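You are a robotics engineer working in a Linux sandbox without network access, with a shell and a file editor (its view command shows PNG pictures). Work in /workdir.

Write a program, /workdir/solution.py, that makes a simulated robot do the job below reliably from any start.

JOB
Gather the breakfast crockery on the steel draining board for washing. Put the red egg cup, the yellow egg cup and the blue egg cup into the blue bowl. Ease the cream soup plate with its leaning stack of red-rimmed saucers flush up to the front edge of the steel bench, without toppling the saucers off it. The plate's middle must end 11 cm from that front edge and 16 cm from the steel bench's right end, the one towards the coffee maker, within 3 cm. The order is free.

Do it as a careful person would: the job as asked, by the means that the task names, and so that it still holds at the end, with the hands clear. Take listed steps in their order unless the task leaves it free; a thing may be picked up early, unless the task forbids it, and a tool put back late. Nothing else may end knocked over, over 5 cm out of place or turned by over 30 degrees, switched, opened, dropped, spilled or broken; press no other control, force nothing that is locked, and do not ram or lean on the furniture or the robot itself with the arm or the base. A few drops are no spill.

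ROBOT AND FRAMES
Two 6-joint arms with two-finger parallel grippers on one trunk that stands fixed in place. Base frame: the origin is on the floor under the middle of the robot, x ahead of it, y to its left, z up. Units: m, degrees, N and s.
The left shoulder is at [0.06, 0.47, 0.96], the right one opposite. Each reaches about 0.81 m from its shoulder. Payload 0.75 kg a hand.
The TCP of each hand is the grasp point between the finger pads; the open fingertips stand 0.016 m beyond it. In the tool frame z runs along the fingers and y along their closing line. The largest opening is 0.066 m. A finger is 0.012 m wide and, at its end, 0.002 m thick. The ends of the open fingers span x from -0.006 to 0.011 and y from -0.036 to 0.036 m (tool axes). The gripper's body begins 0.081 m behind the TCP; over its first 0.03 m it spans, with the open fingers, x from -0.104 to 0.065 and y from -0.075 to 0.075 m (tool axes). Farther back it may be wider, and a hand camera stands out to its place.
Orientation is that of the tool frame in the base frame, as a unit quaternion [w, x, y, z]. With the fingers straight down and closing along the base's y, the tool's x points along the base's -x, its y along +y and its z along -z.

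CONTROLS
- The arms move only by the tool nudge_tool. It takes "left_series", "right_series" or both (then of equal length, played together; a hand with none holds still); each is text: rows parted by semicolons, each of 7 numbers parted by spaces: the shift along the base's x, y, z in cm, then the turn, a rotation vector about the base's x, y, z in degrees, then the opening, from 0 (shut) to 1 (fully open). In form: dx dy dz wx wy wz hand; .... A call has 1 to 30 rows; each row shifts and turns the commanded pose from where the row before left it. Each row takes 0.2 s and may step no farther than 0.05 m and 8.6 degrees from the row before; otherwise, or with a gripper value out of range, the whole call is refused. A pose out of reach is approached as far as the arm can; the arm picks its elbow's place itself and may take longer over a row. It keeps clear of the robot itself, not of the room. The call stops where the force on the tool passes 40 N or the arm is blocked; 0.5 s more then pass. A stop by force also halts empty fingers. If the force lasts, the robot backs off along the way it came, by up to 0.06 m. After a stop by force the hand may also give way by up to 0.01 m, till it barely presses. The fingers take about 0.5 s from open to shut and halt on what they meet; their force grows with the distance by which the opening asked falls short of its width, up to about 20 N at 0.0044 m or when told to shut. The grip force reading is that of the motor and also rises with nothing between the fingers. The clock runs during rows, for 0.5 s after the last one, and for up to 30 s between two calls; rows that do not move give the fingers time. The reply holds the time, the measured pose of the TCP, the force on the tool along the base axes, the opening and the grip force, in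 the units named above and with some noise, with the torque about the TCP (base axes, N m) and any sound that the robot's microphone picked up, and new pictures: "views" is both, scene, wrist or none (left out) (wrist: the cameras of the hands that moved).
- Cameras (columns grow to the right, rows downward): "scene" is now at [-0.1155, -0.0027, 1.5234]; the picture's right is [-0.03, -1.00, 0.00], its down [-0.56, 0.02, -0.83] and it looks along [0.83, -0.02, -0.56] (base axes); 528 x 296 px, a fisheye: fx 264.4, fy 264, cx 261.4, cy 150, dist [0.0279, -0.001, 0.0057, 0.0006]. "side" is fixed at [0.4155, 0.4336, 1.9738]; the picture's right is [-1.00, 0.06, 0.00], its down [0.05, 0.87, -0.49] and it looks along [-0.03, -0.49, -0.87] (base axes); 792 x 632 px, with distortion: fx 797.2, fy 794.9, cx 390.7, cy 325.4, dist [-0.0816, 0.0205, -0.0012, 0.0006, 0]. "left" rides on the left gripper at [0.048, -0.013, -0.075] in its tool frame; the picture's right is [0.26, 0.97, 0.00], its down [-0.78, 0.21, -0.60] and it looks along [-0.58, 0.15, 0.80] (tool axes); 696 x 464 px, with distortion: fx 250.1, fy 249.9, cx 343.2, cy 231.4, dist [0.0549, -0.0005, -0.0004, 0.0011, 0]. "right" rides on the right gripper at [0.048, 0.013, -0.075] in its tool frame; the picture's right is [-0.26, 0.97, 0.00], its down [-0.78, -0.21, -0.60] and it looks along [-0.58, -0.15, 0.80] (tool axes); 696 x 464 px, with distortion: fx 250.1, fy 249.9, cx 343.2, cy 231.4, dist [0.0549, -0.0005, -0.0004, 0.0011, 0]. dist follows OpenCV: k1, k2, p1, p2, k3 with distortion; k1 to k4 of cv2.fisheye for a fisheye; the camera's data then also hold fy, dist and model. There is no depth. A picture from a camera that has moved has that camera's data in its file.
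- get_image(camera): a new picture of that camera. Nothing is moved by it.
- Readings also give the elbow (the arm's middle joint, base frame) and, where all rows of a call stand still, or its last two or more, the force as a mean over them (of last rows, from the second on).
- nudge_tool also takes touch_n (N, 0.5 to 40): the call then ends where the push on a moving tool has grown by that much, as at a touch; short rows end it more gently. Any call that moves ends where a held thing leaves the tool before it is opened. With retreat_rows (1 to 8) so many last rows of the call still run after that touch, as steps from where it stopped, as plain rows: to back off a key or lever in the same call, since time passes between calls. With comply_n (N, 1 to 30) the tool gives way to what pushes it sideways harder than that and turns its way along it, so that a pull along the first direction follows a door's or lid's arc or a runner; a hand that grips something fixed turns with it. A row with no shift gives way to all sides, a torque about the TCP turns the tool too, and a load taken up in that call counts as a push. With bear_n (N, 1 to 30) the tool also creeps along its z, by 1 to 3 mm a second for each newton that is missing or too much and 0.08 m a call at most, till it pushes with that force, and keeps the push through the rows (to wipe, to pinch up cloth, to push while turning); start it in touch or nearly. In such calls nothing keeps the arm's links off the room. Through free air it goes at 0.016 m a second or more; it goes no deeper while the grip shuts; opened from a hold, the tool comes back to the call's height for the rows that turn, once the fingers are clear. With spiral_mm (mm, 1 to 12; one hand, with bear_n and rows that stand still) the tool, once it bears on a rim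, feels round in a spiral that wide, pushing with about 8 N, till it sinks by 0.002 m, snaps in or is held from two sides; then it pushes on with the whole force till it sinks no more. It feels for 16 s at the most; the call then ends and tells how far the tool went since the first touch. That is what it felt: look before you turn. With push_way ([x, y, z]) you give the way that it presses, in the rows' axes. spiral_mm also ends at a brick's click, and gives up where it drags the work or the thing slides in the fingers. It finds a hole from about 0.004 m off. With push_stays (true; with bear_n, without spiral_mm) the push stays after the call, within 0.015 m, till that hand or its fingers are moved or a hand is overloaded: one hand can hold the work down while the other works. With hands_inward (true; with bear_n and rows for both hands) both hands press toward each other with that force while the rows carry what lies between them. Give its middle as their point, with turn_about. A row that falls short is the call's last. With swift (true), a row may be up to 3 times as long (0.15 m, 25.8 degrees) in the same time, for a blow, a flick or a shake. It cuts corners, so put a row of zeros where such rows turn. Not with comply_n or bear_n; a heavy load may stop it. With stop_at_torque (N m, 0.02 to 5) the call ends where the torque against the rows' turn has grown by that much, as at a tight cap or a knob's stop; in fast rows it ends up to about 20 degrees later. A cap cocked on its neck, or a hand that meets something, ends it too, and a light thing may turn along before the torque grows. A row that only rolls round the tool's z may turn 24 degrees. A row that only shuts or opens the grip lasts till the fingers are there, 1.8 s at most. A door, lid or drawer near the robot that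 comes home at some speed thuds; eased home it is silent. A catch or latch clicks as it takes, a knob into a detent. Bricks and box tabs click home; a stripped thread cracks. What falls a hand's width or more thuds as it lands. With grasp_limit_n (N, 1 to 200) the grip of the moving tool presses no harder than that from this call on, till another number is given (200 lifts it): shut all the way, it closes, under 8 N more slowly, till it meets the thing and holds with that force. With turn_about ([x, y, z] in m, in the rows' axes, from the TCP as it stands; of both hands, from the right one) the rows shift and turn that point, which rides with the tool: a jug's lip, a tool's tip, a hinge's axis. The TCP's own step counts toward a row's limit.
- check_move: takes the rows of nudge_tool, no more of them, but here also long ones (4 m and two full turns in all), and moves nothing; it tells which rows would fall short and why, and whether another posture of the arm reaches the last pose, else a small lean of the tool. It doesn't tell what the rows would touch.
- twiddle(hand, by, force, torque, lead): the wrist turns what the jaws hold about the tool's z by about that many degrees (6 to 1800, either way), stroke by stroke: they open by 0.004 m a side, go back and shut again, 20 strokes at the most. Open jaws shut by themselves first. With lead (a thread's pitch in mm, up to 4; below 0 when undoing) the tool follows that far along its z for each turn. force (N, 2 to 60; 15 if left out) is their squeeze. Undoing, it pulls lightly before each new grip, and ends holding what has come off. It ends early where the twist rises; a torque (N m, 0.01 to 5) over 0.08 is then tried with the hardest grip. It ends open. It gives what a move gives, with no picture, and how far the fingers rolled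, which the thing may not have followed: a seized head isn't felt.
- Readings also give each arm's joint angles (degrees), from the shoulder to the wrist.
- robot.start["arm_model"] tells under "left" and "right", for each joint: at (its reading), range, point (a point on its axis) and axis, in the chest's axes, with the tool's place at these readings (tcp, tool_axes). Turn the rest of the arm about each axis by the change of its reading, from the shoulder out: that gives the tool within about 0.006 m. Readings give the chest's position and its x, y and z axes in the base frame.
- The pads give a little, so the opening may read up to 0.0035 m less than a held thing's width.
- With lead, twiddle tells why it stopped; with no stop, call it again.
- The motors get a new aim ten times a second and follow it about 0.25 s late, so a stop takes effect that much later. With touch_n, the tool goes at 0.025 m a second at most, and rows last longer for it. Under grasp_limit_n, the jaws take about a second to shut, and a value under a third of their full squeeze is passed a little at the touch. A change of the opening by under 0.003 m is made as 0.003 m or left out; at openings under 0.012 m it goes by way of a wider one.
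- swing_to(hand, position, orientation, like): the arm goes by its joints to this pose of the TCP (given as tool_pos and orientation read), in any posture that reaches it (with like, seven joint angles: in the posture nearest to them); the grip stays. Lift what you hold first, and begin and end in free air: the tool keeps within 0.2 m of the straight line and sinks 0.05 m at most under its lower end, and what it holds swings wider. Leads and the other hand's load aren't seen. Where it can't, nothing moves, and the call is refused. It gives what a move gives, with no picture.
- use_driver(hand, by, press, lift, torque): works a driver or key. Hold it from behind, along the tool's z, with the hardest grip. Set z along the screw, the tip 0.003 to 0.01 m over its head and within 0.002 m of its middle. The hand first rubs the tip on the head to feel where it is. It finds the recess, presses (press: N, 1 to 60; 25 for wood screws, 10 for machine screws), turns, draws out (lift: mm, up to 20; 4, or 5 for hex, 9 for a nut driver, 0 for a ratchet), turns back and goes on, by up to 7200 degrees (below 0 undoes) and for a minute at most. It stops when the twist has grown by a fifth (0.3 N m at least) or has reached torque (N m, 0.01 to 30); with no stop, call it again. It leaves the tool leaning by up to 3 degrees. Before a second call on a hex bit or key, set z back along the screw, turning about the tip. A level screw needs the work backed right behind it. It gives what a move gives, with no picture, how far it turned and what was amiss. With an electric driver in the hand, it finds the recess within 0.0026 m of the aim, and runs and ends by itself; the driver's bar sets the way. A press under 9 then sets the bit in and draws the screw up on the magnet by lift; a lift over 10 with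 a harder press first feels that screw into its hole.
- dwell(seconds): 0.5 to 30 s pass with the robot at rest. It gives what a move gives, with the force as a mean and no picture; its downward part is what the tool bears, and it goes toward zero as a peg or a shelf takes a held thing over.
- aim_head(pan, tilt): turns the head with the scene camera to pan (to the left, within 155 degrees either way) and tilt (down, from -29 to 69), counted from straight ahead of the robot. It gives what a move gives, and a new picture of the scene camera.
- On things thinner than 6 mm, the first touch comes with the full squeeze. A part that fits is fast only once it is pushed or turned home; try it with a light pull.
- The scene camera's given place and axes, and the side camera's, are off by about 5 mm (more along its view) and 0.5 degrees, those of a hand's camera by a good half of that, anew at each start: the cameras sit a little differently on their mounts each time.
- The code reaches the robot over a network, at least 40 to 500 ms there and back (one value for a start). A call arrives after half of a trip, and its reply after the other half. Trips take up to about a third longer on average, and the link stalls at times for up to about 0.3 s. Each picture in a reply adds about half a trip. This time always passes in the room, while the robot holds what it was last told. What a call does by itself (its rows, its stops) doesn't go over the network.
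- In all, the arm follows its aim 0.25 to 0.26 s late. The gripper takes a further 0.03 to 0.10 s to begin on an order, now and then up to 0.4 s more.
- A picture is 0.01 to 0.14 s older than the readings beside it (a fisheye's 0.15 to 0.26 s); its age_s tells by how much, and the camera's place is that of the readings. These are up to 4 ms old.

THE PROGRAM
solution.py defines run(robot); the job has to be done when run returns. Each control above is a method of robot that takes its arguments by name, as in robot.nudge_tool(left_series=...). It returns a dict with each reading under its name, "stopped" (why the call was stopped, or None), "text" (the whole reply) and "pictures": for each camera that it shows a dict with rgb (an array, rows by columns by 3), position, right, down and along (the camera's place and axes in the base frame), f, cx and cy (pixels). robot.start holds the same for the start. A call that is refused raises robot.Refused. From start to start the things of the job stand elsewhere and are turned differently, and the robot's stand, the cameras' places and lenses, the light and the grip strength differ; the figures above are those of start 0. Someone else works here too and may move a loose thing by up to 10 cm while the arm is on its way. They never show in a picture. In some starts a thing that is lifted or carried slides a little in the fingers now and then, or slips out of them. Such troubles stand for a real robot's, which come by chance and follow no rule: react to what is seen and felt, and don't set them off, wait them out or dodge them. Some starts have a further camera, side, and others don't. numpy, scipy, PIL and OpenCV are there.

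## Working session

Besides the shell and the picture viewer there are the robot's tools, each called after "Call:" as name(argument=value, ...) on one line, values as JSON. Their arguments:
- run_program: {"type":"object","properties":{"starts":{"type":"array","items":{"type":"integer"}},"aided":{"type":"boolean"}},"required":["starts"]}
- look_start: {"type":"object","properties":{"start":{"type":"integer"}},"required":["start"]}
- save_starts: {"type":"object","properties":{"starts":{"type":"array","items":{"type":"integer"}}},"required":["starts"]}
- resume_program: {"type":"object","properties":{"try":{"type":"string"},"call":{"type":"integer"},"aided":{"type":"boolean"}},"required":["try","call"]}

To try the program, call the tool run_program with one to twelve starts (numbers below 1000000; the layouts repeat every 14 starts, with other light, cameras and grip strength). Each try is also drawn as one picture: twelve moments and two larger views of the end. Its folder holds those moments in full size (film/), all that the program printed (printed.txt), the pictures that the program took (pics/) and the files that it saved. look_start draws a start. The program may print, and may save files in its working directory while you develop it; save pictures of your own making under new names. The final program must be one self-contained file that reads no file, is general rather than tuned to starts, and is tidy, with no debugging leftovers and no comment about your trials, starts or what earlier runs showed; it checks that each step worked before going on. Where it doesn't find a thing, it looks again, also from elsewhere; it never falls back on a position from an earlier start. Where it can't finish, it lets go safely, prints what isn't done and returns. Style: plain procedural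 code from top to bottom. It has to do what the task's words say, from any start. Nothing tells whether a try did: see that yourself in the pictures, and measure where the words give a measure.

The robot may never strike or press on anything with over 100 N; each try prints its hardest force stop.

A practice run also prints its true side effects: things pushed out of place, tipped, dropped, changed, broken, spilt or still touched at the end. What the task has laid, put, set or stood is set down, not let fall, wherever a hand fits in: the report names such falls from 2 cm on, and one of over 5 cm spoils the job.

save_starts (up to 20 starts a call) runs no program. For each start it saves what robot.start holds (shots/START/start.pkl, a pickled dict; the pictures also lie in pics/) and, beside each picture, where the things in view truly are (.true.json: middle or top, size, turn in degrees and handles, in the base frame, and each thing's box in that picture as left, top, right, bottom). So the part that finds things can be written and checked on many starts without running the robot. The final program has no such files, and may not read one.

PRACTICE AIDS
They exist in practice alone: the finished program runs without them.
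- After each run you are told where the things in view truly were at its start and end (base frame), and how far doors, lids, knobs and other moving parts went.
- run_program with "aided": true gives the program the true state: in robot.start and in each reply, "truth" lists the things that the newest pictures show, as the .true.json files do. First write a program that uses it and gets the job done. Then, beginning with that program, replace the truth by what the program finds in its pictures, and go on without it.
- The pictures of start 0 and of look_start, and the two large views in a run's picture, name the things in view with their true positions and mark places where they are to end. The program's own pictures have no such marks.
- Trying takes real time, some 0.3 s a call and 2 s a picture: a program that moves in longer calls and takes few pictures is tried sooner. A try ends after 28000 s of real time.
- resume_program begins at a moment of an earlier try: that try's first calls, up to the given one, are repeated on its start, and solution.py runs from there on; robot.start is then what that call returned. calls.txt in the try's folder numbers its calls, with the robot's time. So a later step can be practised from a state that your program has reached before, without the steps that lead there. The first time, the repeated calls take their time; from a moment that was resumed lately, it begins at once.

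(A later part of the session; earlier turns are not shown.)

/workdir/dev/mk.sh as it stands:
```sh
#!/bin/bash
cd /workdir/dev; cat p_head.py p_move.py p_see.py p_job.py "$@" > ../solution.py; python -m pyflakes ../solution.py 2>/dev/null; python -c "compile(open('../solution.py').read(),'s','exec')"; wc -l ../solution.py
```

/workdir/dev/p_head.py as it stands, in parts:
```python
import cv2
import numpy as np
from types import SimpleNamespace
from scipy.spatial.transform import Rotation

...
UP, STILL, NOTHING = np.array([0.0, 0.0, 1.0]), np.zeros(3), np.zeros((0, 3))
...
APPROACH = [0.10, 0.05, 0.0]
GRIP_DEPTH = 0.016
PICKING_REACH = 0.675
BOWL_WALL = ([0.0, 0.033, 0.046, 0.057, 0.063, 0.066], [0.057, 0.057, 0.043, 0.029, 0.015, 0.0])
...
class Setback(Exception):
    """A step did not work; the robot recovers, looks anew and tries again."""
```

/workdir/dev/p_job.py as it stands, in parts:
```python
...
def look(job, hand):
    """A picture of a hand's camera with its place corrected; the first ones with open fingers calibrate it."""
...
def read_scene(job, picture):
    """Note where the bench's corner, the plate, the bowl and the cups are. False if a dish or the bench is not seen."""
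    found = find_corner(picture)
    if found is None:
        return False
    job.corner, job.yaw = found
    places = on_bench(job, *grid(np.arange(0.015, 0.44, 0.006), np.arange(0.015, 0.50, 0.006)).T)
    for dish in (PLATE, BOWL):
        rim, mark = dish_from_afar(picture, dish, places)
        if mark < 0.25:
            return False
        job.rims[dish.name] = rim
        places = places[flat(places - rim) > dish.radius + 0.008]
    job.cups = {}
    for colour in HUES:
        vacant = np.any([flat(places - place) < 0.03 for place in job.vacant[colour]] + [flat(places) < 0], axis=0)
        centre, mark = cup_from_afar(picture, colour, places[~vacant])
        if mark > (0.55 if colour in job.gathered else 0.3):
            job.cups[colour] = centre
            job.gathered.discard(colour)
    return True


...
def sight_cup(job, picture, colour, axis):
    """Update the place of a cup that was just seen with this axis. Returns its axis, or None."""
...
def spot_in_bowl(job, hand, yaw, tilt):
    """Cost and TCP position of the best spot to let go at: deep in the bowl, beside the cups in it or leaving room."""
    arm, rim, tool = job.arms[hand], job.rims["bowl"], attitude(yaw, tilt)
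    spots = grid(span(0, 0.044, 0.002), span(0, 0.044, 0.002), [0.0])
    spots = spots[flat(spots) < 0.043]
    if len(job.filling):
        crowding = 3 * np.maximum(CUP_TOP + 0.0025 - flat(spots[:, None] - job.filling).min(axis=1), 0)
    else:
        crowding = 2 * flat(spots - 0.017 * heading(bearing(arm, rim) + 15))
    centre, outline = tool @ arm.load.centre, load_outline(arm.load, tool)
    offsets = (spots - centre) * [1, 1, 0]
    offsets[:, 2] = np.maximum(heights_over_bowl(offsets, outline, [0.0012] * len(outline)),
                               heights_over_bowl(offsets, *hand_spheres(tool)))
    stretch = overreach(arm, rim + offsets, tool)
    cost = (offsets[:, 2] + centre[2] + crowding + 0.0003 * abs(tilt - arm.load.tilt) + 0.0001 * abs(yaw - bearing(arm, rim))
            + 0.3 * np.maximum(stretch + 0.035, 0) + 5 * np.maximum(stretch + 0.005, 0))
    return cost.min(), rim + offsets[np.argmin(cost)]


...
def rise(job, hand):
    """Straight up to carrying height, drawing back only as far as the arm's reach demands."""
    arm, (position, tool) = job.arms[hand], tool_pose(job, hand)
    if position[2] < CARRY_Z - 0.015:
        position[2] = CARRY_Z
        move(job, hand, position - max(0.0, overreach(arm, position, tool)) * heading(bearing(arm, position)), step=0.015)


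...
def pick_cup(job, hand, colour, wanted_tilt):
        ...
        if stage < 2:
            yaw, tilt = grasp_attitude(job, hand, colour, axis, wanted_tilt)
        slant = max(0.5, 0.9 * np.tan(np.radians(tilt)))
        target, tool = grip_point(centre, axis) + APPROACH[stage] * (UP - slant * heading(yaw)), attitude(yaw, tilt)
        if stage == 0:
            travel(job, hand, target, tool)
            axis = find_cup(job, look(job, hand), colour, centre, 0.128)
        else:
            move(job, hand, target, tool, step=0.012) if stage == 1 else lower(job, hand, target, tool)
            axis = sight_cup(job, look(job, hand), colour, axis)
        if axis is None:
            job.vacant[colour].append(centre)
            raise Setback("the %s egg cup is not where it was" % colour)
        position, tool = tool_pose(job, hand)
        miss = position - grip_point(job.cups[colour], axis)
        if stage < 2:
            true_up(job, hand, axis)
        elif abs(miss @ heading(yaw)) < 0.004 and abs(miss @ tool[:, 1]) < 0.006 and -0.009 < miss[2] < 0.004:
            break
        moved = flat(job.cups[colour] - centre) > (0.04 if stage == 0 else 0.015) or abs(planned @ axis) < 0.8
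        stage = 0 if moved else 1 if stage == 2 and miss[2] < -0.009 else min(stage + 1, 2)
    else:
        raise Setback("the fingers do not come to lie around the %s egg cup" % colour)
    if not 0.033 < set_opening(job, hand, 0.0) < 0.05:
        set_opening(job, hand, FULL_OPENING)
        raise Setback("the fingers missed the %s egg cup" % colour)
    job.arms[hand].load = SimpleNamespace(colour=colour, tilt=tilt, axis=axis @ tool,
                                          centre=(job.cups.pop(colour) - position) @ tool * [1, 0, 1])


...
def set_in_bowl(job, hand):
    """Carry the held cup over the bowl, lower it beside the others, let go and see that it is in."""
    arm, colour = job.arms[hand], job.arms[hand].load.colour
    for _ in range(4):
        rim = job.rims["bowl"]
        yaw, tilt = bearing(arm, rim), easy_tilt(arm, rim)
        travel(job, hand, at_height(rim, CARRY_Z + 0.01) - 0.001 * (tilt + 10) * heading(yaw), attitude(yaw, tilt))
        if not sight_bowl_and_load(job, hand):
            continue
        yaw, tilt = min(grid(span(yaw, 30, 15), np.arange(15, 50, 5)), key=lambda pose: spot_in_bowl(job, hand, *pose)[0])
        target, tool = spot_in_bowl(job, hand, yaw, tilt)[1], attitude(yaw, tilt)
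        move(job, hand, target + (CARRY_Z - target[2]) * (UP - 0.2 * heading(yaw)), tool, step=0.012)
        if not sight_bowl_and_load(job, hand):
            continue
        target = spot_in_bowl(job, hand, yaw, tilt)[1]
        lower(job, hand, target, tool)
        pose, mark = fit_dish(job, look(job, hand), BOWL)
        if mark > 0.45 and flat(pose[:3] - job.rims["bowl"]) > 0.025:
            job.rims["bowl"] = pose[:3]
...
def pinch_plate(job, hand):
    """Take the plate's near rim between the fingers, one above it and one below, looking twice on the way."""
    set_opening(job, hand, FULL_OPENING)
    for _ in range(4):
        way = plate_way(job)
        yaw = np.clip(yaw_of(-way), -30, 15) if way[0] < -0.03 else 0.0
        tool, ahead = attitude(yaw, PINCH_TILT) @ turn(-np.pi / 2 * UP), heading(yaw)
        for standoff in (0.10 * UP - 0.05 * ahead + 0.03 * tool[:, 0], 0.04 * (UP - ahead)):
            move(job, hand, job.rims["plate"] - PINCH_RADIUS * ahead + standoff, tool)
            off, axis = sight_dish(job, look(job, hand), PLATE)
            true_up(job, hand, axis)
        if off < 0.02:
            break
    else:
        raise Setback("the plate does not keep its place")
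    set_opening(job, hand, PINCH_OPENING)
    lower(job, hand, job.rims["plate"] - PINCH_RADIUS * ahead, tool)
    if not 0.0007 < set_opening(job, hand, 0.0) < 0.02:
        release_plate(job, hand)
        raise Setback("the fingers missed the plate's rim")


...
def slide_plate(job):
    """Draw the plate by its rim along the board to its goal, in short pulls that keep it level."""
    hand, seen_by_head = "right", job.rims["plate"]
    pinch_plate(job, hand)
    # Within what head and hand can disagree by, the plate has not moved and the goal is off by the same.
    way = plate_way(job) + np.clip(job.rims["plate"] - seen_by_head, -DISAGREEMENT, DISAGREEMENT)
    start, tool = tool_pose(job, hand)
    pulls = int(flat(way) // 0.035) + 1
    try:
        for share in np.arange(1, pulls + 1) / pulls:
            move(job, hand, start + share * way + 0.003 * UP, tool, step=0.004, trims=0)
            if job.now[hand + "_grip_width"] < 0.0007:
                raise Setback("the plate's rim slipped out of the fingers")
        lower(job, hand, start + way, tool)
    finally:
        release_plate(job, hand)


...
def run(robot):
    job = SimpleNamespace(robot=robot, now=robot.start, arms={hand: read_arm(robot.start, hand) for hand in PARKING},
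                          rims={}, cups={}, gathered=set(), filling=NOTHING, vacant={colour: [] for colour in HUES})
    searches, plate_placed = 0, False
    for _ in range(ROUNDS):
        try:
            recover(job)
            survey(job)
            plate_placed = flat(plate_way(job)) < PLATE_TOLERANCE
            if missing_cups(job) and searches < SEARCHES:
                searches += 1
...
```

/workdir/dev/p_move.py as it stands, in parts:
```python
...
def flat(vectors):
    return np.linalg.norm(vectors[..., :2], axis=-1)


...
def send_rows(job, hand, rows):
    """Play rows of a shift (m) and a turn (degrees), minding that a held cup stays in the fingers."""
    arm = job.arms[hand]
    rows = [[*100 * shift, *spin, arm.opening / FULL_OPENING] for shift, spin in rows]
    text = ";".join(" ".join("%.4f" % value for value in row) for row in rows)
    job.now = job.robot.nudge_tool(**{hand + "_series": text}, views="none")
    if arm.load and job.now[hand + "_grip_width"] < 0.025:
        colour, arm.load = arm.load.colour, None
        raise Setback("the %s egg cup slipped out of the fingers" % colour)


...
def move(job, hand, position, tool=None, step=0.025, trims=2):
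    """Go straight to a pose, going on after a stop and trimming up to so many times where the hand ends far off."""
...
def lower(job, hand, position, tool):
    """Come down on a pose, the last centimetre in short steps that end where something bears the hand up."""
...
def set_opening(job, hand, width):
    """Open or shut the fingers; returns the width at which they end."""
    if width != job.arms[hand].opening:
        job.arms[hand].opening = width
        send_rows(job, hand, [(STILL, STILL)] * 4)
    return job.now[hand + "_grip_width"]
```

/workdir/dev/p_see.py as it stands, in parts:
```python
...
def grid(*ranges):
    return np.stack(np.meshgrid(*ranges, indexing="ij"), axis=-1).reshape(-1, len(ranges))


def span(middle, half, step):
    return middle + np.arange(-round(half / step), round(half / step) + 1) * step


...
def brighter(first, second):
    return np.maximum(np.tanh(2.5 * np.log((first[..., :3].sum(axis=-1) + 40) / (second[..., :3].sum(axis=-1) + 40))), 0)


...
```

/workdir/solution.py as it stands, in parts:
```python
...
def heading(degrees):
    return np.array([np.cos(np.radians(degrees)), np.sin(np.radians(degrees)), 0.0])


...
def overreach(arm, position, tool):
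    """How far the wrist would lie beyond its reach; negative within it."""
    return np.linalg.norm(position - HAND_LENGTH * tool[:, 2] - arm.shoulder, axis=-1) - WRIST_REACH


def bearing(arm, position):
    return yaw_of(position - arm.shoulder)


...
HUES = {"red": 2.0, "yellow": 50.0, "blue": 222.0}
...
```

```bash
cd /workdir/dev; cat c.sh; cat hook.py; cat ../runs/015_start13/printed.txt | head -30; ./c.sh 015_start13 1 140
```

```text
#!/bin/bash
# condensed log, lines a..b
sed -n "$2,$3p" /workdir/runs/$1/verbose.txt | grep -v 'to \[ 220  420\|to \[ 170 -330' | sed 's/sa\?u\[[^]]*\]\(\/[0-9]*\)\?//g;s/sou\[[^]]*\]//;s/  */ /g;s/\[ /[/g' | cut -c1-170


# ---- development hooks
import pickle as _pk
np.set_printoptions(precision=0, suppress=True, linewidth=200)
_LOG = []; _T = {}; _V = open('verbose.txt', 'w')
def _say(*a): print(*a, file=_V, flush=True)
def _r(v): return (np.asarray(v, float) * 1000).round().astype(int)
def take_picture(job, camera):
    r = job.robot.get_image(camera=camera); p = r['pictures'][camera]
    _T['t'] = r.get('truth') or []; _T['n'] = len(_LOG)
    _LOG.append(dict(cam=camera, pic=p, truth=_T['t'], fits=[], now={k: v for k, v in job.now.items() if k not in ('truth', 'pictures', 'arm_model')}))
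    _say('  look', _T['n'], camera, ' '.join('%s%s%s' % (t['name'][:3], _r(t['centre']), '/%d' % t['tilt'] if t.get('tilt') else '') for t in _T['t'] if t['name'] in ('egg cup', 'bowl', 'soup plate', 'saucer') ))
    return p
_look = look
def look(job, hand):
    o = job.arms[hand].camera_offset; p = _look(job, hand); _LOG[-1]['pic'] = p; _LOG[-1]['skew'] = job.arms[hand].skew
    if o is not job.arms[hand].camera_offset: _say('    camera', hand, _r(job.arms[hand].camera_offset), 'skew', np.degrees(job.arms[hand].skew))
    return p
def _near(name, c):
    ts = [np.array(t['centre']) for t in _T['t'] if t['name'] == name]
    return _r(c - min(ts, key=lambda t: np.linalg.norm(t - c))) if ts else ''
_cfc = cup_from_close
def cup_from_close(picture, colour, centres, tips):
    x, m = _cfc(picture, colour, centres, tips)
    _LOG[-1]['fits'].append(('cup', colour, x, m))
    _say('    cup', colour, _r(x[:3]), np.degrees(x[3:]), '%.2f' % m, 'err', _near('egg cup', x[:3])); return x, m
_fd = fit_dish
def fit_dish(job, picture, dish):
    x, m = _fd(job, picture, dish)
    _LOG[-1]['fits'].append(('dish', dish.name, x, m))
    _say('    dish', dish.name, _r(x[:3]), np.degrees(x[3:]), '%.2f' % m, 'err', _near('bowl' if dish is BOWL else 'soup plate', x[:3] - UP * dish.height / 2)); return x, m
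_pib = patches_in_bowl
def patches_in_bowl(picture, colour, rim):
    P = _pib(picture, colour, rim); _LOG[-1]['fits'].append(('cloud', colour, P + rim, 0))
    if len(P): _say('    patch', colour, len(P), _r(P.mean(axis=0)[:2]))
    return P
_cfa = cup_from_afar
def cup_from_afar(picture, colour, places):
    x, m = _cfa(picture, colour, places); _T[colour] = round(float(m), 2); return x, m
_rs = read_scene
def read_scene(job, picture):
    ok = _rs(job, picture)
    _say('  scene', ok, _r(job.corner[:2]) if hasattr(job, 'corner') else None, {k: list(map(int, _r(v[:2]))) for k, v in {**job.rims, **job.cups}.items()}, [_T.get(c) for c in HUES], job.gathered, 'way', _r(plate_way(job)[:2]) if ok else ''); return ok
_st = stride
def stride(job, hand, position, tool, step):
    ok = _st(job, hand, position, tool, step); p, R = tool_pose(job, hand)
    _say('  %s t%.0f to' % (hand[0], job.now['time']), _r(position), 'tilt%.0f' % np.degrees(np.arccos(-tool[2, 2])), 'err', _r(p - position), 'F%.0f' % np.linalg.norm(job.now[hand + '_contact_force']), 'w%.1f' % (1000 * job.now[hand + '_grip_width']), job.now['stopped'] or '', job.now.get('sound') or '')
    if _T.get('spy') and hand == 'right' and job.arms[hand].opening == 0 and not job.arms[hand].load: look(job, hand)
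    if job.now['stopped']: print('STOP', hand, job.now['time'], job.now['stopped'])
    return ok
_lw = lower
def lower(job, hand, position, tool):
    _lw(job, hand, position, tool); arm = job.arms[hand]
    extra = '' if not arm.load else 'cup from rim %s aside %.0f' % (_r(position + tool @ arm.load.centre - job.rims['bowl']), (yaw_of(tool[:, 1]) - 90 - bearing(arm, position) + 180) % 360 - 180)
    _say('  lowered t%.0f' % job.now['time'], _r(position), 'err', _r(tool_pose(job, hand)[0] - position), extra)
def _wrap(name):
    f = globals()[name]
    def g(*a, **k):
        _say(name, *[x for x in a[1:] if isinstance(x, (str, int))])
        try: return f(*a, **k)
        except Setback as e: _say('  !!', e); raise
    globals()[name] = g
for _n in ('pick_cup', 'set_in_bowl', 'set_on_bench', 'slide_plate', 'let_go', 'search_cups'): _wrap(_n)
_run = run
def run(robot):
    if robot.start['time'] > 1:
        robot.start['pictures'] = {h: robot.get_image(camera=h)['pictures'][h] for h in PARKING}
    try: _run(robot)
    finally: _pk.dump(_LOG, open('log.pkl', 'wb'))
ROUNDS = 10
Setback: the blue egg cup is out of reach
Done.
 look 0 scene egg[322 -136 920] bow[582 118 932] egg[331 157 920] egg[371 70 920] 
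 scene True [293 -249] {'plate': [550, -96], 'bowl': [581, 120], 'red': [330, 156], 'yellow': [371, 72], 'blue': [325, -134]} [0.57, 0.67, 0.73] set() way [-150 9]
pick_cup left red 30
 l t14 to [296 195 1036] tilt30 err [-3 3 -2] F6 w66.0 
 look 1 left egg[322 -136 920] bow[582 118 932] egg[331 157 920] egg[371 70 920] 
 camera left [-11 -1 5] skew [0. 0. 0.]
 cup red [325 153 928] [0. 4.] 0.95 err [-6 -4 8]
 l t17 to [309 173 994] tilt30 err [-4 3 -7] F7 w66.0 
 look 2 left egg[322 -136 920] bow[582 118 932] egg[331 157 920] egg[371 70 920] 
 camera left [-11 -1 5] skew [-1. 2. 1.]
 cup red [328 158 925] [-0. 1.] 0.96 err [-3 1 5]
 l t20 to [328 158 951] tilt30 err [-2 0 -5] F6 w66.0 
 lowered t23 [328 158 941] err [0 -1 0] 
 look 3 left egg[322 -136 920] bow[582 118 932] egg[331 157 920] egg[371 70 920] 
 cup red [330 158 925] [0. -0.] 0.75 err [-1 1 5]
set_in_bowl left
 l t28 to [328 157 1025] tilt30 err [0 3 -7] F10 w43.1 
 l t31 to [548 143 1035] tilt30 err [0 -1 -9] F23 w43.1 
 look 4 left egg[322 -136 920] bow[582 118 932] egg[550 139 1006] egg[371 70 920] 
 cup red [549 140 1011] [1. -0.] 0.66 err [-1 1 5]
 dish bowl [581 119 965] [1. -0.] 0.39 err [-1 1 2]
 l t35 to [582 123 1025] tilt30 err [1 -1 -9] F30 w43.1 
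 look 5 left egg[322 -136 920] bow[582 118 932] egg[586 120 996] egg[371 70 920] 
 cup red [585 121 1001] [1. -0.] 0.64 err [-1 1 5]
 dish bowl [582 119 966] [1. 1.] 0.48 err [0 1 3]
 l t39 to [597 114 960] tilt30 err [-1 1 -10] F8 w43.1 
 lowered t39 [597 114 950] err [-1 1 0] cup from rim [16 -6 -31] aside -0
 look 6 left egg[322 -136 920] bow[582 118 932] egg[597 113 929]/1 egg[371 70 920] 
 dish bowl [596 118 966] [2. -0.] 0.39 err [14 0 3]
let_go left
 l t44 to [596 115 1025] tilt29 err [1 0 -5] F33 w66.0 
 l t46 to [551 140 1076] tilt25 err [3 -3 -1] F33 w66.0 
 l t53 to [551 140 1076] tilt25 err [-6 1 20] F23 w66.0 
 l t55 to [551 140 1076] tilt25 err [4 -2 -21] F37 w66.0 
 look 7 left egg[322 -136 920] bow[582 118 932] egg[594 114 924] egg[371 70 920] 
 camera left [-10 -1 6] skew [-3. 1. 1.]
 l t63 to [551 140 1076] tilt25 err [-4 4 19] F14 w66.0 
 l t65 to [551 140 1076] tilt25 err [5 -1 -21] F35 w66.0 
 dish bowl [576 111 966] [3. 3.] 0.68 err [-6 -7 2]
 patch red 218 [13 -4]
 look 8 scene egg[322 -136 920] bow[582 118 932] egg[594 114 924] egg[371 70 920] 
 scene True [293 -249] {'plate': [550, -96], 'bowl': [582, 121], 'yellow': [370, 71], 'blue': [325, -134]} [0.12, 0.72, 0.73] {'red'} way [-150 9]
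pick_cup left yellow 30
 l t77 to [339 112 1036] tilt30 err [-3 2 -8] F15 w66.0 
 look 9 left egg[322 -136 920] bow[582 118 932] egg[594 114 924] egg[371 70 920] 
 camera left [-11 -1 5] skew [-3. 1. 1.]
 cup yellow [369 72 925] [-0. 1.] 1.04 err [-2 2 5]
 l t80 to [353 93 991] tilt30 err [0 0 -4] F14 w66.0 
 look 10 left egg[322 -136 920] bow[582 118 932] egg[594 114 924] egg[371 70 920] 
 camera left [-11 -1 5] skew [-3. 2. 1.]
 cup yellow [370 72 924] [-1. -0.] 1.03 err [-1 2 4]
 l t83 to [370 72 950] tilt30 err [1 -1 -4] F15 w66.0 
 lowered t87 [370 72 940] err [2 -3 2] 
 look 11 left egg[322 -136 920] bow[582 118 932] egg[594 114 924] egg[371 70 920] 
 cup yellow [370 72 925] [-0. 0.] 0.84 err [-1 2 5]
set_in_bowl left
 l t92 to [372 70 1025] tilt30 err [1 -1 -1] F9 w43.4 
 l t95 to [549 143 1035] tilt30 err [-1 -2 -4] F23 w42.8 
 look 12 left egg[322 -136 920] bow[582 118 932] egg[594 114 924] egg[547 142 1011]/3 
 cup yellow [546 144 1016] [-2. -2.] 0.93 err [-1 2 5]
 dish bowl [581 120 965] [1. -0.] 0.39 err [-1 2 2]
 l t98 to [549 148 1025] tilt30 err [1 -2 -3] F26 w42.8 
 look 13 left egg[322 -136 920] bow[582 118 932] egg[594 114 924] egg[549 147 1002]/3 
 cup yellow [548 148 1007] [-3. -2.] 0.92 err [-1 1 5]
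 dish bowl [582 120 966] [1. -0.] 0.34 err [0 2 2]
 l t102 to [561 141 979] tilt30 err [-2 2 0] F6 w42.8 
 lowered t105 [561 141 969] err [-1 2 1] cup from rim [-24 24 -12] aside -0
 look 14 left egg[322 -136 920] bow[582 118 932] egg[594 115 924] egg[558 144 950]/4 
 dish bowl [640 97 955] [3. -1.] 0.34 err [58 -21 -8]
let_go left
 l t110 to [560 144 1025] tilt30 err [-1 1 -3] F8 w65.7 
 l t112 to [551 141 1075] tilt25 err [5 0 1] F32 w65.7 
 l t119 to [551 141 1075] tilt25 err [0 0 3] F20 w65.7 
 l t121 to [551 141 1075] tilt25 err [1 -2 -14] F36 w65.7 
 look 15 left egg[322 -136 920] bow[582 119 932] egg[593 107 926]/6 egg[565 137 938]/13 
 l t128 to [551 141 1075] tilt25 err [-3 3 20] F31 w65.7 
 l t130 to [551 141 1075] tilt25 err [5 -1 -21] F34 w65.7 
 dish bowl [574 114 964] [1. 6.] 0.65 err [-8 -5 1]
 patch red 214 [16 -18]
 patch yellow 290 [-11 23]
 look 16 scene egg[322 -136 920] bow[582 119 932] egg[593 107 926]/6 egg[565 137 938]/13 
 scene True [293 -249] {'plate': [550, -96], 'bowl': [582, 123], 'blue': [325, -134]} [0.07, 0.11, 0.74] {'red', 'yellow'} way [-150 9]
pick_cup left blue 30
 l t143 to [300 -77 1036] tilt35 err [-3 1 -16] F19 w65.7 
 l t145 to [300 -77 1036] tilt35 err [-2 -4 -4] F8 w65.7 
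 look 17 left egg[322 -136 920] bow[582 119 932] egg[593 107 926]/6 egg[565 137 938]/13 
 cup blue [321 -134 928] [-1. 2.] 1.12 err [-1 2 8]
 l t147 to [309 -105 994] tilt35 err [0 2 1] F21 w65.7 
 look 18 left egg[360 -205 920] bow[582 119 932] egg[593 107 926]/6 egg[565 137 938]/13 
 cup blue [329 -146 943] [29. -14.] 0.27 err [-31 59 23]
 cup blue [361 -200 924] [-1. 1.] 1.00 err [1 5 4]
 !! the blue egg cup is out of reach
 l t150 to [308 -103 1025] tilt35 err [1 -3 3] F15 w65.7 
 look 19 scene egg[360 -205 920] bow[582 119 932] egg[593 107 926]/6 egg[565 137 938]/13 
 scene True [293 -248] {'plate': [550, -96], 'bowl': [583, 123], 'blue': [362, -202]} [0.08, 0.12, 0.75] {'red', 'yellow'} way [-150 10]
pick_cup right blue 20
 r t162 to [324 -235 1036] tilt20 err [0 0 -3] F8 w66.0 
 look 20 right egg[360 -205 920] bow[582 119 932] egg[593 107 926]/6 egg[565 137 938]/13 
 camera right [-1 3 -2] skew [0. 0. 0.]
 cup blue [364 -209 920] [-3. 4.] 0.82 err [4 -4 0]
 r t164 to [345 -225 986] tilt20 err [0 0 -4] F7 w66.0 
 look 21 right egg[360 -205 920] bow[582 119 932] egg[593 107 926]/6 egg[565 137 938]/13 
 camera right [-2 2 -1] skew [-3. -0. 1.]
 cup blue [361 -205 921] [-1. 1.] 0.78 err [1 0 1]
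 r t168 to [361 -205 947] tilt20 err [0 -1 -5] F13 w66.0 
 lowered t172 [361 -205 937] err [3 2 0] 
 look 22 right egg[360 -205 920] bow[582 119 932] egg[593 107 926]/6 egg[565 137 938]/13 
 cup blue [363 -205 921] [0. 0.] 0.62 err [3 0 1]
set_on_bench right
 r t178 to [363 -203 1025] tilt20 err [-1 0 -6] F11 w43.7 
 r t180 to [348 -14 1015] tilt20 err [-1 -3 -7] F23 w43.7 
 look 23 right egg[344 -17 991] bow[582 119 932] egg[593 107 926]/6 egg[565 137 938]/13 
 cup blue [346 -17 992] [-0. 0.] 0.65 err [2 0 1]
 r t184 to [359 3 945] tilt20 err [-1 1 0] F9 w43.7 
 lowered t191 [359 3 935] err [0 3 2] cup from rim [-224 -120 -45] aside 0
let_go right
 r t195 to [358 5 1025] tilt20 err [2 2 1] F14 w65.7 
 look 24 scene egg[356 5 920] bow[582 119 932] egg[593 107 926]/6 egg[565 137 938]/13 
 scene True [293 -248] {'plate': [550, -96], 'bowl': [583, 123], 'blue': [356, 7]} [0.08, 0.09, 0.73] {'red', 'yellow'} way [-150 10]
pick_cup left blue 30
 l t207 to [328 51 1036] tilt30 err [0 5 -10] F15 w65.7 
 look 25 left egg[356 5 920] bow[582 119 932] egg[593 107 926]/6 egg[565 137 938]/13 
 cup blue [353 9 925] [-0. 1.] 1.03 err [-3 4 5]
 l t210 to [339 31 991] tilt30 err [1 -4 -3] F17 w65.7 
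 look 26 left egg[356 5 920] bow[582 119 932] egg[593 107 926]/6 egg[565 137 938]/13 
 cup blue [354 9 925] [0. -0.] 1.00 err [-2 4 5]
 l t213 to [354 9 951] tilt30 err [1 -2 -4] F16 w65.7 
 lowered t219 [354 9 941] err [2 -4 -1] 
 look 27 left egg[356 5 920] bow[582 119 932] egg[593 107 926]/6 egg[565 137 938]/13 
 cup blue [355 7 925] [0. -1.] 0.84 err [-1 2 5]
set_in_bowl left
 l t224 to [356 4 1025] tilt30 err [2 -2 -4] F9 w40.0 
 l t227 to [549 145 1035] tilt30 err [-1 -2 2] F24 w40.0 
 look 28 left egg[549 144 1019]/3 bow[582 119 932] egg[593 107 926]/6 egg[565 137 938]/13 
```

```bash
cd /workdir; rm -rf dev_bak3; cp -r dev dev_bak3; cd dev; python - <<'E'
import re
def sub(f,a,b):
    s=open(f).read(); assert s.count(a)==1,(f,a,s.count(a)); open(f,'w').write(s.replace(a,b))
sub('p_head.py','import cv2\nimport numpy as np\nfrom types import SimpleNamespace\n','''"""Put three egg cups into the bowl and draw the soup plate with its saucers to the bench's front edge.

Each round looks the bench over with the head camera and does the next step that is still open: one cup into
the bowl, or the plate to its goal. The hands' cameras guide every grip and check what the bowl holds.
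Lengths are in metres; yaws and tilts are in degrees.
"""
from types import SimpleNamespace

import cv2
import numpy as np
''')
sub('p_head.py','GRIP_DEPTH = 0.016\n','GRIP_HEIGHT = 0.016\nCUP_GRIP, RIM_GRIP, LOST_GRIP = (0.033, 0.05), (0.0007, 0.02), 0.025\n')
sub('p_job.py','GRIP_DEPTH','GRIP_HEIGHT')
sub('p_move.py','''    job.now = job.robot.nudge_tool(**{hand + "_series": text}, views="none")
    if arm.load and job.now[hand + "_grip_width"] < 0.025:''','''    try:
        job.now = job.robot.nudge_tool(**{hand + "_series": text}, views="none")
    except job.robot.Refused as refusal:
        raise Setback("a move of the %s arm was refused: %s" % (hand, refusal))
    if arm.load and job.now[hand + "_grip_width"] < LOST_GRIP:''')
sub('p_job.py','''        else:
            move(job, hand, target, tool, step=0.012) if stage == 1 else lower(job, hand, target, tool)
            axis = sight_cup(job, look(job, hand), colour, axis)
''','''        elif stage == 1:
            move(job, hand, target, tool, step=0.012)
            axis = sight_cup(job, look(job, hand), colour, axis)
        else:
            lower(job, hand, target, tool)
            axis = sight_cup(job, look(job, hand), colour, axis)
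''')
sub('p_job.py','''        moved = flat(job.cups[colour] - centre) > (0.04 if stage == 0 else 0.015) or abs(planned @ axis) < 0.8
        stage = 0 if moved else 1 if stage == 2 and miss[2] < -0.009 else min(stage + 1, 2)
''','''        if flat(job.cups[colour] - centre) > (0.04 if stage == 0 else 0.015) or abs(planned @ axis) < 0.8:
            stage = 0
        elif stage == 2 and miss[2] < -0.009:
            stage = 1
        else:
            stage = min(stage + 1, 2)
''')
sub('p_job.py','if not 0.033 < set_opening(job, hand, 0.0) < 0.05:','if not CUP_GRIP[0] < set_opening(job, hand, 0.0) < CUP_GRIP[1]:')
sub('p_job.py','if not 0.0007 < set_opening(job, hand, 0.0) < 0.02:','if not RIM_GRIP[0] < set_opening(job, hand, 0.0) < RIM_GRIP[1]:')
sub('p_job.py','"_grip_width"] < 0.0007:','"_grip_width"] < RIM_GRIP[0]:')
sub('p_job.py','''        vacant = np.any([flat(places - place) < 0.03 for place in job.vacant[colour]] + [flat(places) < 0], axis=0)
''','''        vacant = (flat(places[:, None] - job.vacant[colour]) < 0.03).any(axis=1)
''')
sub('p_job.py','job.vacant[colour].append(centre)','job.vacant[colour] = np.vstack([job.vacant[colour], centre])')
sub('p_job.py','vacant={colour: [] for colour in HUES})','vacant=dict.fromkeys(HUES, NOTHING))')
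E
./mk.sh; awk 'length>120{print FILENAME": "FNR": "length}' p_*.py; python -m pyflakes ../solution.py; for n in $(grep -oE '^[A-Z_, ]+ =' ../solution.py | tr -d '=,'); do c=$(grep -cw $n ../solution.py); [ $c -lt 2 ] && echo unused $n; done; for n in $(grep -oP '^def \K\w+' ../solution.py); do c=$(grep -cw $n ../solution.py); [ $c -lt 2 ] && echo unused $n; done
```

```text
1028 ../solution.py
p_job.py: 230: 125
p_job.py: 247: 122
p_job.py: 365: 122
p_see.py: 152: 121
python3.13: No module named pyflakes
```

```bash
cd /workdir/dev; python - <<'E'
def sub(f,a,b):
    s=open(f).read(); assert s.count(a)==1,(f,a,s.count(a)); open(f,'w').write(s.replace(a,b))
sub('p_job.py','''    cost = (offsets[:, 2] + centre[2] + crowding + 0.0003 * abs(tilt - arm.load.tilt) + 0.0001 * abs(yaw - bearing(arm, rim))
            + 0.3 * np.maximum(stretch + 0.035, 0) + 5 * np.maximum(stretch + 0.005, 0))
''','''    twist = 0.0003 * abs(tilt - arm.load.tilt) + 0.0001 * abs(yaw - bearing(arm, rim))
    strain = 0.3 * np.maximum(stretch + 0.035, 0) + 5 * np.maximum(stretch + 0.005, 0)
    cost = offsets[:, 2] + centre[2] + crowding + twist + strain
''')
sub('p_job.py','''        move(job, hand, position - max(0.0, overreach(arm, position, tool)) * heading(bearing(arm, position)), step=0.015)
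''','''        position -= max(0.0, overreach(arm, position, tool)) * heading(bearing(arm, position))
        move(job, hand, position, step=0.015)
''')
sub('p_job.py','''        yaw, tilt = min(grid(span(yaw, 30, 15), np.arange(15, 50, 5)), key=lambda pose: spot_in_bowl(job, hand, *pose)[0])
''','''        attitudes = grid(span(yaw, 30, 15), np.arange(15, 50, 5))
        yaw, tilt = min(attitudes, key=lambda pair: spot_in_bowl(job, hand, *pair)[0])
''')
sub('p_see.py','''    return np.maximum(np.tanh(2.5 * np.log((first[..., :3].sum(axis=-1) + 40) / (second[..., :3].sum(axis=-1) + 40))), 0)
''','''    ratio = (first[..., :3].sum(axis=-1) + 40) / (second[..., :3].sum(axis=-1) + 40)
    return np.maximum(np.tanh(2.5 * np.log(ratio)), 0)
''')
E
./mk.sh hook.py; awk 'length>120{print FILENAME": "FNR": "length}' p_*.py; python - <<'E'
# undefined-name check
import ast,builtins,symtable
src=open('/workdir/solution.py').read()
top=symtable.symtable(src,'s','exec'); names={s.get_name() for s in top.get_symbols() if s.is_assigned() or s.is_imported() or s.is_namespace()}
def walk(t):
    for s in t.get_symbols():
        if s.is_global() and s.is_referenced() and s.get_name() not in names and not hasattr(builtins,s.get_name()): print('undefined',t.get_name(),s.get_name())
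        if t.get_type()=='function' and s.is_local() and not s.is_referenced() and not any(s.get_name() in c.get_frees() for c in t.get_children() if hasattr(c,'get_frees')) and s.get_name()!='_': print('unused',t.get_name(),s.get_name())
    for c in t.get_children(): walk(c)
walk(top)
E
```

```text
1103 ../solution.py
unused genexpr .0
unused genexpr .0
unused genexpr .0
unused best_fit score
unused best_fit gap
unused genexpr .0
unused genexpr a
unused genexpr b
unused missing_cups job
unused obstacles without
unused load_outline centre
unused load_outline axis
unused genexpr .0
unused genexpr .0
unused _near name
unused stride R
```

Call:
run_program(starts=[100,101,102,103,104,105,106,107,108,109,110,111], aided=false)

```text
start 100: the program ran to its end; ended at 242 s after 137 calls; force stops 0; side effects: none; picture: runs/016_start100/film.png
truly, at the start (base frame, m): egg cup middle [0.305, -0.252, 0.92], turned -79.0 degrees; bowl middle [0.515, 0.069, 0.932], turned -11.0 degrees; egg cup middle [0.357, 0.001, 0.92], turned 97.0 degrees; egg cup middle [0.279, -0.037, 0.92], turned 149.0 degrees; soup plate middle [0.5, -0.15, 0.92], turned -90.0 degrees; steel draining board top [0.45, -0.08, 0.9], turned -90.0 degrees; coffee maker switch middle [0.424, -0.386, 1.01], turned to -0.0 degrees (shut 0.0, open 24.0); saucer middle [0.505, -0.161, 0.925], turned -90.0 degrees; saucer middle [0.5, -0.156, 0.916], turned -90.0 degrees; coffee maker middle [0.404, -0.505, 1.076], turned -136.0 degrees; small jar middle [0.33, -0.378, 0.851], turned -90.0 degrees; coffee maker water arm with the filter lid middle [0.365, -0.55, 1.228], turned to 0.0 degrees (shut 0.0, open 75.0); filter holder middle [0.344, -0.571, 1.15], turned -116.0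 degrees; coffee jug middle [0.346, -0.578, 1.024], turned -104.0 degrees; coffee maker tank lid middle [0.526, -0.488, 1.274], turned to 100.0 degrees (shut 0.0, open 105.0); pull-out bread board middle [0.491, -0.096, 0.836], slid to 0.0 (shut 0.0, open 0.32)
truly, at the end (base frame, m): egg cup middle [0.498, 0.033, 0.948], turned -41.0 degrees; bowl middle [0.504, 0.064, 0.932], turned -3.0 degrees; egg cup middle [0.48, 0.071, 0.939], turned 116.0 degrees; egg cup middle [0.521, 0.066, 0.927], turned -177.0 degrees; soup plate middle [0.355, -0.146, 0.92], turned -92.0 degrees; steel draining board top [0.45, -0.08, 0.9], turned -90.0 degrees; coffee maker switch middle [0.424, -0.386, 1.01], turned to -0.0 degrees (shut 0.0, open 24.0); filter holder middle [0.344, -0.571, 1.15], turned -116.0 degrees; coffee maker water arm with the filter lid middle [0.365, -0.55, 1.228], turned to 0.0 degrees (shut 0.0, open 75.0); coffee jug middle [0.346, -0.578, 1.024], turned -104.0 degrees; coffee maker middle [0.404, -0.505, 1.076], turned -136.0 degrees; saucer middle [0.367, -0.15, 0.925], turned -86.0 degrees; small jar middle [0.33, -0.378, 0.851], turned -90.0 degrees; saucer middle [0.362, -0.147, 0.917], turned -87.0 degrees; coffee maker tank lid middle [0.526, -0.488, 1.274], turned to 100.0 degrees (shut 0.0, open 105.0); dishwasher power button middle [0.246, -0.383, 0.757], slid to -0.0 (shut 0.0, open 0.004)
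truly, parts that move: coffee maker switch turns from 0 (shut) to 24 (open) degrees: -0 at the start, -0 to -0 on the way, -0 at the end; coffee maker water arm with the filter lid turns from 0 (shut) to 75 (open) degrees: 0 at the start, 0 to 0 on the way, 0 at the end; coffee maker tank lid turns from 0 (shut) to 105 (open) degrees: 100 at the start, 100 to 100 on the way, 100 at the end; pull-out bread board slides from 0 (shut) to 320 (open) mm: 0 at the start, 0 to 0 on the way, 0 at the end; dishwasher power button slides from 0 (shut) to 4 (open) mm: -0 at the start, -0 to -0 on the way, -0 at the end; dishwasher start button slides from 0 (shut) to 4 (open) mm: -0 at the start, -0 to -0 on the way, -0 at the end; top sink bench drawer slides from 0 (shut) to 380 (open) mm: 0 at the start, 0 to 0 on the way, 0 at the end; second sink bench drawer slides from 0 (shut) to 380 (open) mm: 0 at the start, 0 to 0 on the way, 0 at the end
Done.

start 101: the program ran to its end; ended at 247 s after 127 calls; force stops 0; side effects: none; picture: runs/016_start101/film.png
truly, at the start (base frame, m): egg cup middle [0.296, -0.1, 0.92], turned -81.0 degrees; bowl middle [0.555, 0.105, 0.932], turned 179.0 degrees; egg cup middle [0.347, 0.138, 0.92], turned -159.0 degrees; egg cup middle [0.283, 0.033, 0.92], turned 67.0 degrees; soup plate middle [0.5, -0.1, 0.92], turned -90.0 degrees; steel draining board top [0.45, -0.03, 0.9], turned -90.0 degrees; coffee maker switch middle [0.424, -0.336, 1.01], turned to -0.0 degrees (shut 0.0, open 24.0); saucer middle [0.505, -0.111, 0.925], turned -90.0 degrees; saucer middle [0.5, -0.106, 0.916], turned -90.0 degrees; small jar middle [0.33, -0.328, 0.851], turned -90.0 degrees; coffee maker middle [0.404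, -0.455, 1.076], turned -136.0 degrees; filter holder middle [0.344, -0.521, 1.15], turned -116.0 degrees; coffee maker water arm with the filter lid middle [0.365, -0.5, 1.228], turned to 0.0 degrees (shut 0.0, open 75.0); pull-out bread board middle [0.491, -0.046, 0.836], slid to 0.0 (shut 0.0, open 0.32); coffee jug middle [0.346, -0.528, 1.024], turned -104.0 degrees; coffee maker tank lid middle [0.526, -0.438, 1.274], turned to 100.0 degrees (shut 0.0, open 105.0)
truly, at the end (base frame, m): egg cup middle [0.532, 0.082, 0.948], turned -49.0 degrees; bowl middle [0.553, 0.106, 0.932], turned 178.0 degrees; egg cup middle [0.569, 0.098, 0.927], turned -142.0 degrees; egg cup middle [0.537, 0.124, 0.938], turned 84.0 degrees; soup plate middle [0.347, -0.091, 0.92], turned -92.0 degrees; steel draining board top [0.45, -0.03, 0.9], turned -90.0 degrees; filter holder middle [0.344, -0.521, 1.15], turned -116.0 degrees; coffee maker water arm with the filter lid middle [0.365, -0.5, 1.228], turned to 0.0 degrees (shut 0.0, open 75.0); coffee maker switch middle [0.424, -0.336, 1.01], turned to -0.0 degrees (shut 0.0, open 24.0); coffee jug middle [0.346, -0.528, 1.024], turned -104.0 degrees; coffee maker middle [0.404, -0.455, 1.076], turned -136.0 degrees; saucer middle [0.357, -0.098, 0.925], turned -88.0 degrees; saucer middle [0.352, -0.094, 0.916], turned -88.0 degrees; coffee maker tank lid middle [0.526, -0.438, 1.274], turned to 100.0 degrees (shut 0.0, open 105.0); dishwasher power button middle [0.246, -0.333, 0.757], slid to -0.0 (shut 0.0, open 0.004); kettle switch middle [0.318, -0.432, 1.536], turned to 0.0 degrees (shut 0.0, open 14.0)
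truly, parts that move: coffee maker switch turns from 0 (shut) to 24 (open) degrees: -0 at the start, -0 to -0 on the way, -0 at the end; coffee maker water arm with the filter lid turns from 0 (shut) to 75 (open) degrees: 0 at the start, 0 to 0 on the way, 0 at the end; pull-out bread board slides from 0 (shut) to 320 (open) mm: 0 at the start, 0 to 0 on the way, 0 at the end; coffee maker tank lid turns from 0 (shut) to 105 (open) degrees: 100 at the start, 100 to 100 on the way, 100 at the end; dishwasher power button slides from 0 (shut) to 4 (open) mm: -0 at the start, -0 to -0 on the way, -0 at the end; dishwasher start button slides from 0 (shut) to 4 (open) mm: -0 at the start, -0 to -0 on the way, -0 at the end; kettle switch turns from 0 (shut) to 14 (open) degrees: 0 at the start, 0 to 0 on the way, 0 at the end; top sink bench drawer slides from 0 (shut) to 380 (open) mm: 0 at the start, 0 to 0 on the way, 0 at the end
Done.

start 102: the program ran to its end; ended at 241 s after 131 calls; force stops 0; side effects: none; picture: runs/016_start102/film.png
truly, at the start (base frame, m): egg cup middle [0.426, -0.251, 0.92], turned 109.0 degrees; bowl middle [0.645, 0.075, 0.932], turned 10.0 degrees; egg cup middle [0.52, 0.086, 0.92], turned -15.0 degrees; egg cup middle [0.38, -0.041, 0.92], turned -153.0 degrees; soup plate middle [0.6, -0.15, 0.92], turned -90.0 degrees; steel draining board top [0.55, -0.08, 0.9], turned -90.0 degrees; coffee maker switch middle [0.524, -0.386, 1.01], turned to -0.0 degrees (shut 0.0, open 24.0); saucer middle [0.605, -0.161, 0.925], turned -90.0 degrees; saucer middle [0.6, -0.156, 0.916], turned -90.0 degrees; small jar middle [0.43, -0.378, 0.851], turned -90.0 degrees
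truly, at the end (base frame, m): egg cup middle [0.604, 0.058, 0.959], turned 131.0 degrees; bowl middle [0.64, 0.074, 0.932], turned 6.0 degrees; egg cup middle [0.646, 0.06, 0.925], turned 0.0 degrees; egg cup middle [0.628, 0.097, 0.94], turned -147.0 degrees; soup plate middle [0.451, -0.138, 0.92], turned -91.0 degrees; steel draining board top [0.55, -0.08, 0.9], turned -90.0 degrees; filter holder middle [0.444, -0.571, 1.15], turned -116.0 degrees; coffee maker water arm with the filter lid middle [0.465, -0.55, 1.228], turned to 0.0 degrees (shut 0.0, open 75.0); coffee maker switch middle [0.524, -0.386, 1.01], turned to -0.0 degrees (shut 0.0, open 24.0); coffee jug middle [0.446, -0.578, 1.024], turned -104.0 degrees; small jar middle [0.43, -0.378, 0.851], turned -90.0 degrees; saucer middle [0.457, -0.147, 0.925], turned -89.0 degrees; saucer middle [0.453, -0.142, 0.916], turned -89.0 degrees; coffee maker middle [0.504, -0.505, 1.076], turned -136.0 degrees; dishwasher power button middle [0.346, -0.383, 0.757], slid to -0.0 (shut 0.0, open 0.004)
truly, parts that move: coffee maker switch turns from 0 (shut) to 24 (open) degrees: -0 at the start, -0 to -0 on the way, -0 at the end; coffee maker water arm with the filter lid turns from 0 (shut) to 75 (open) degrees: 0 at the start, 0 to 0 on the way, 0 at the end; dishwasher power button slides from 0 (shut) to 4 (open) mm: -0 at the start, -0 to -0 on the way, -0 at the end; pull-out bread board slides from 0 (shut) to 320 (open) mm: 0 at the start, 0 to 0 on the way, 0 at the end; top sink bench drawer slides from 0 (shut) to 380 (open) mm: 0 at the start, 0 to 0 on the way, 0 at the end; second sink bench drawer slides from 0 (shut) to 380 (open) mm: 0 at the start, 0 to 0 on the way, 0 at the end;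 tap spout turns from -50 (shut) to 50 (open) degrees: 18 at the start, 18 to 18 on the way, 18 at the end; tap lever turns from 0 (shut) to 25 (open) degrees: -0 at the start, -0 to -0 on the way, -0 at the end
Done.

start 103: the program ran to its end; ended at 268 s after 158 calls; force stops 0; side effects: none; picture: runs/016_start103/film.png
truly, at the start (base frame, m): egg cup middle [0.421, -0.229, 0.92], turned -179.0 degrees; bowl middle [0.565, 0.06, 0.932], turned -86.0 degrees; egg cup middle [0.439, 0.095, 0.92], turned -16.0 degrees; egg cup middle [0.372, -0.032, 0.92], turned -157.0 degrees; soup plate middle [0.6, -0.15, 0.92], turned -90.0 degrees; steel draining board top [0.55, -0.08, 0.9], turned -90.0 degrees; coffee maker switch middle [0.524, -0.386, 1.01], turned to -0.0 degrees (shut 0.0, open 24.0); saucer middle [0.605, -0.161, 0.925], turned -90.0 degrees; saucer middle [0.6, -0.156, 0.916], turned -90.0 degrees; small jar middle [0.43, -0.378, 0.851], turned -90.0 degrees
truly, at the end (base frame, m): egg cup middle [0.54, 0.022, 0.946], turned -146.0 degrees; bowl middle [0.557, 0.049, 0.932], turned -86.0 degrees; egg cup middle [0.574, 0.046, 0.927], turned -14.0 degrees; egg cup middle [0.54, 0.069, 0.94], turned -147.0 degrees; soup plate middle [0.446, -0.14, 0.92], turned -93.0 degrees; steel draining board top [0.55, -0.08, 0.9], turned -90.0 degrees; filter holder middle [0.444, -0.571, 1.15], turned -116.0 degrees; coffee maker water arm with the filter lid middle [0.465, -0.55, 1.228], turned to 0.0 degrees (shut 0.0, open 75.0); coffee maker switch middle [0.524, -0.386, 1.01], turned to -0.0 degrees (shut 0.0, open 24.0); coffee jug middle [0.446, -0.578, 1.024], turned -104.0 degrees; small jar middle [0.43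, -0.378, 0.851], turned -90.0 degrees; saucer middle [0.455, -0.145, 0.924], turned -85.0 degrees; saucer middle [0.451, -0.142, 0.916], turned -85.0 degrees; coffee maker middle [0.504, -0.505, 1.076], turned -136.0 degrees; dishwasher power button middle [0.346, -0.383, 0.757], slid to -0.0 (shut 0.0, open 0.004)
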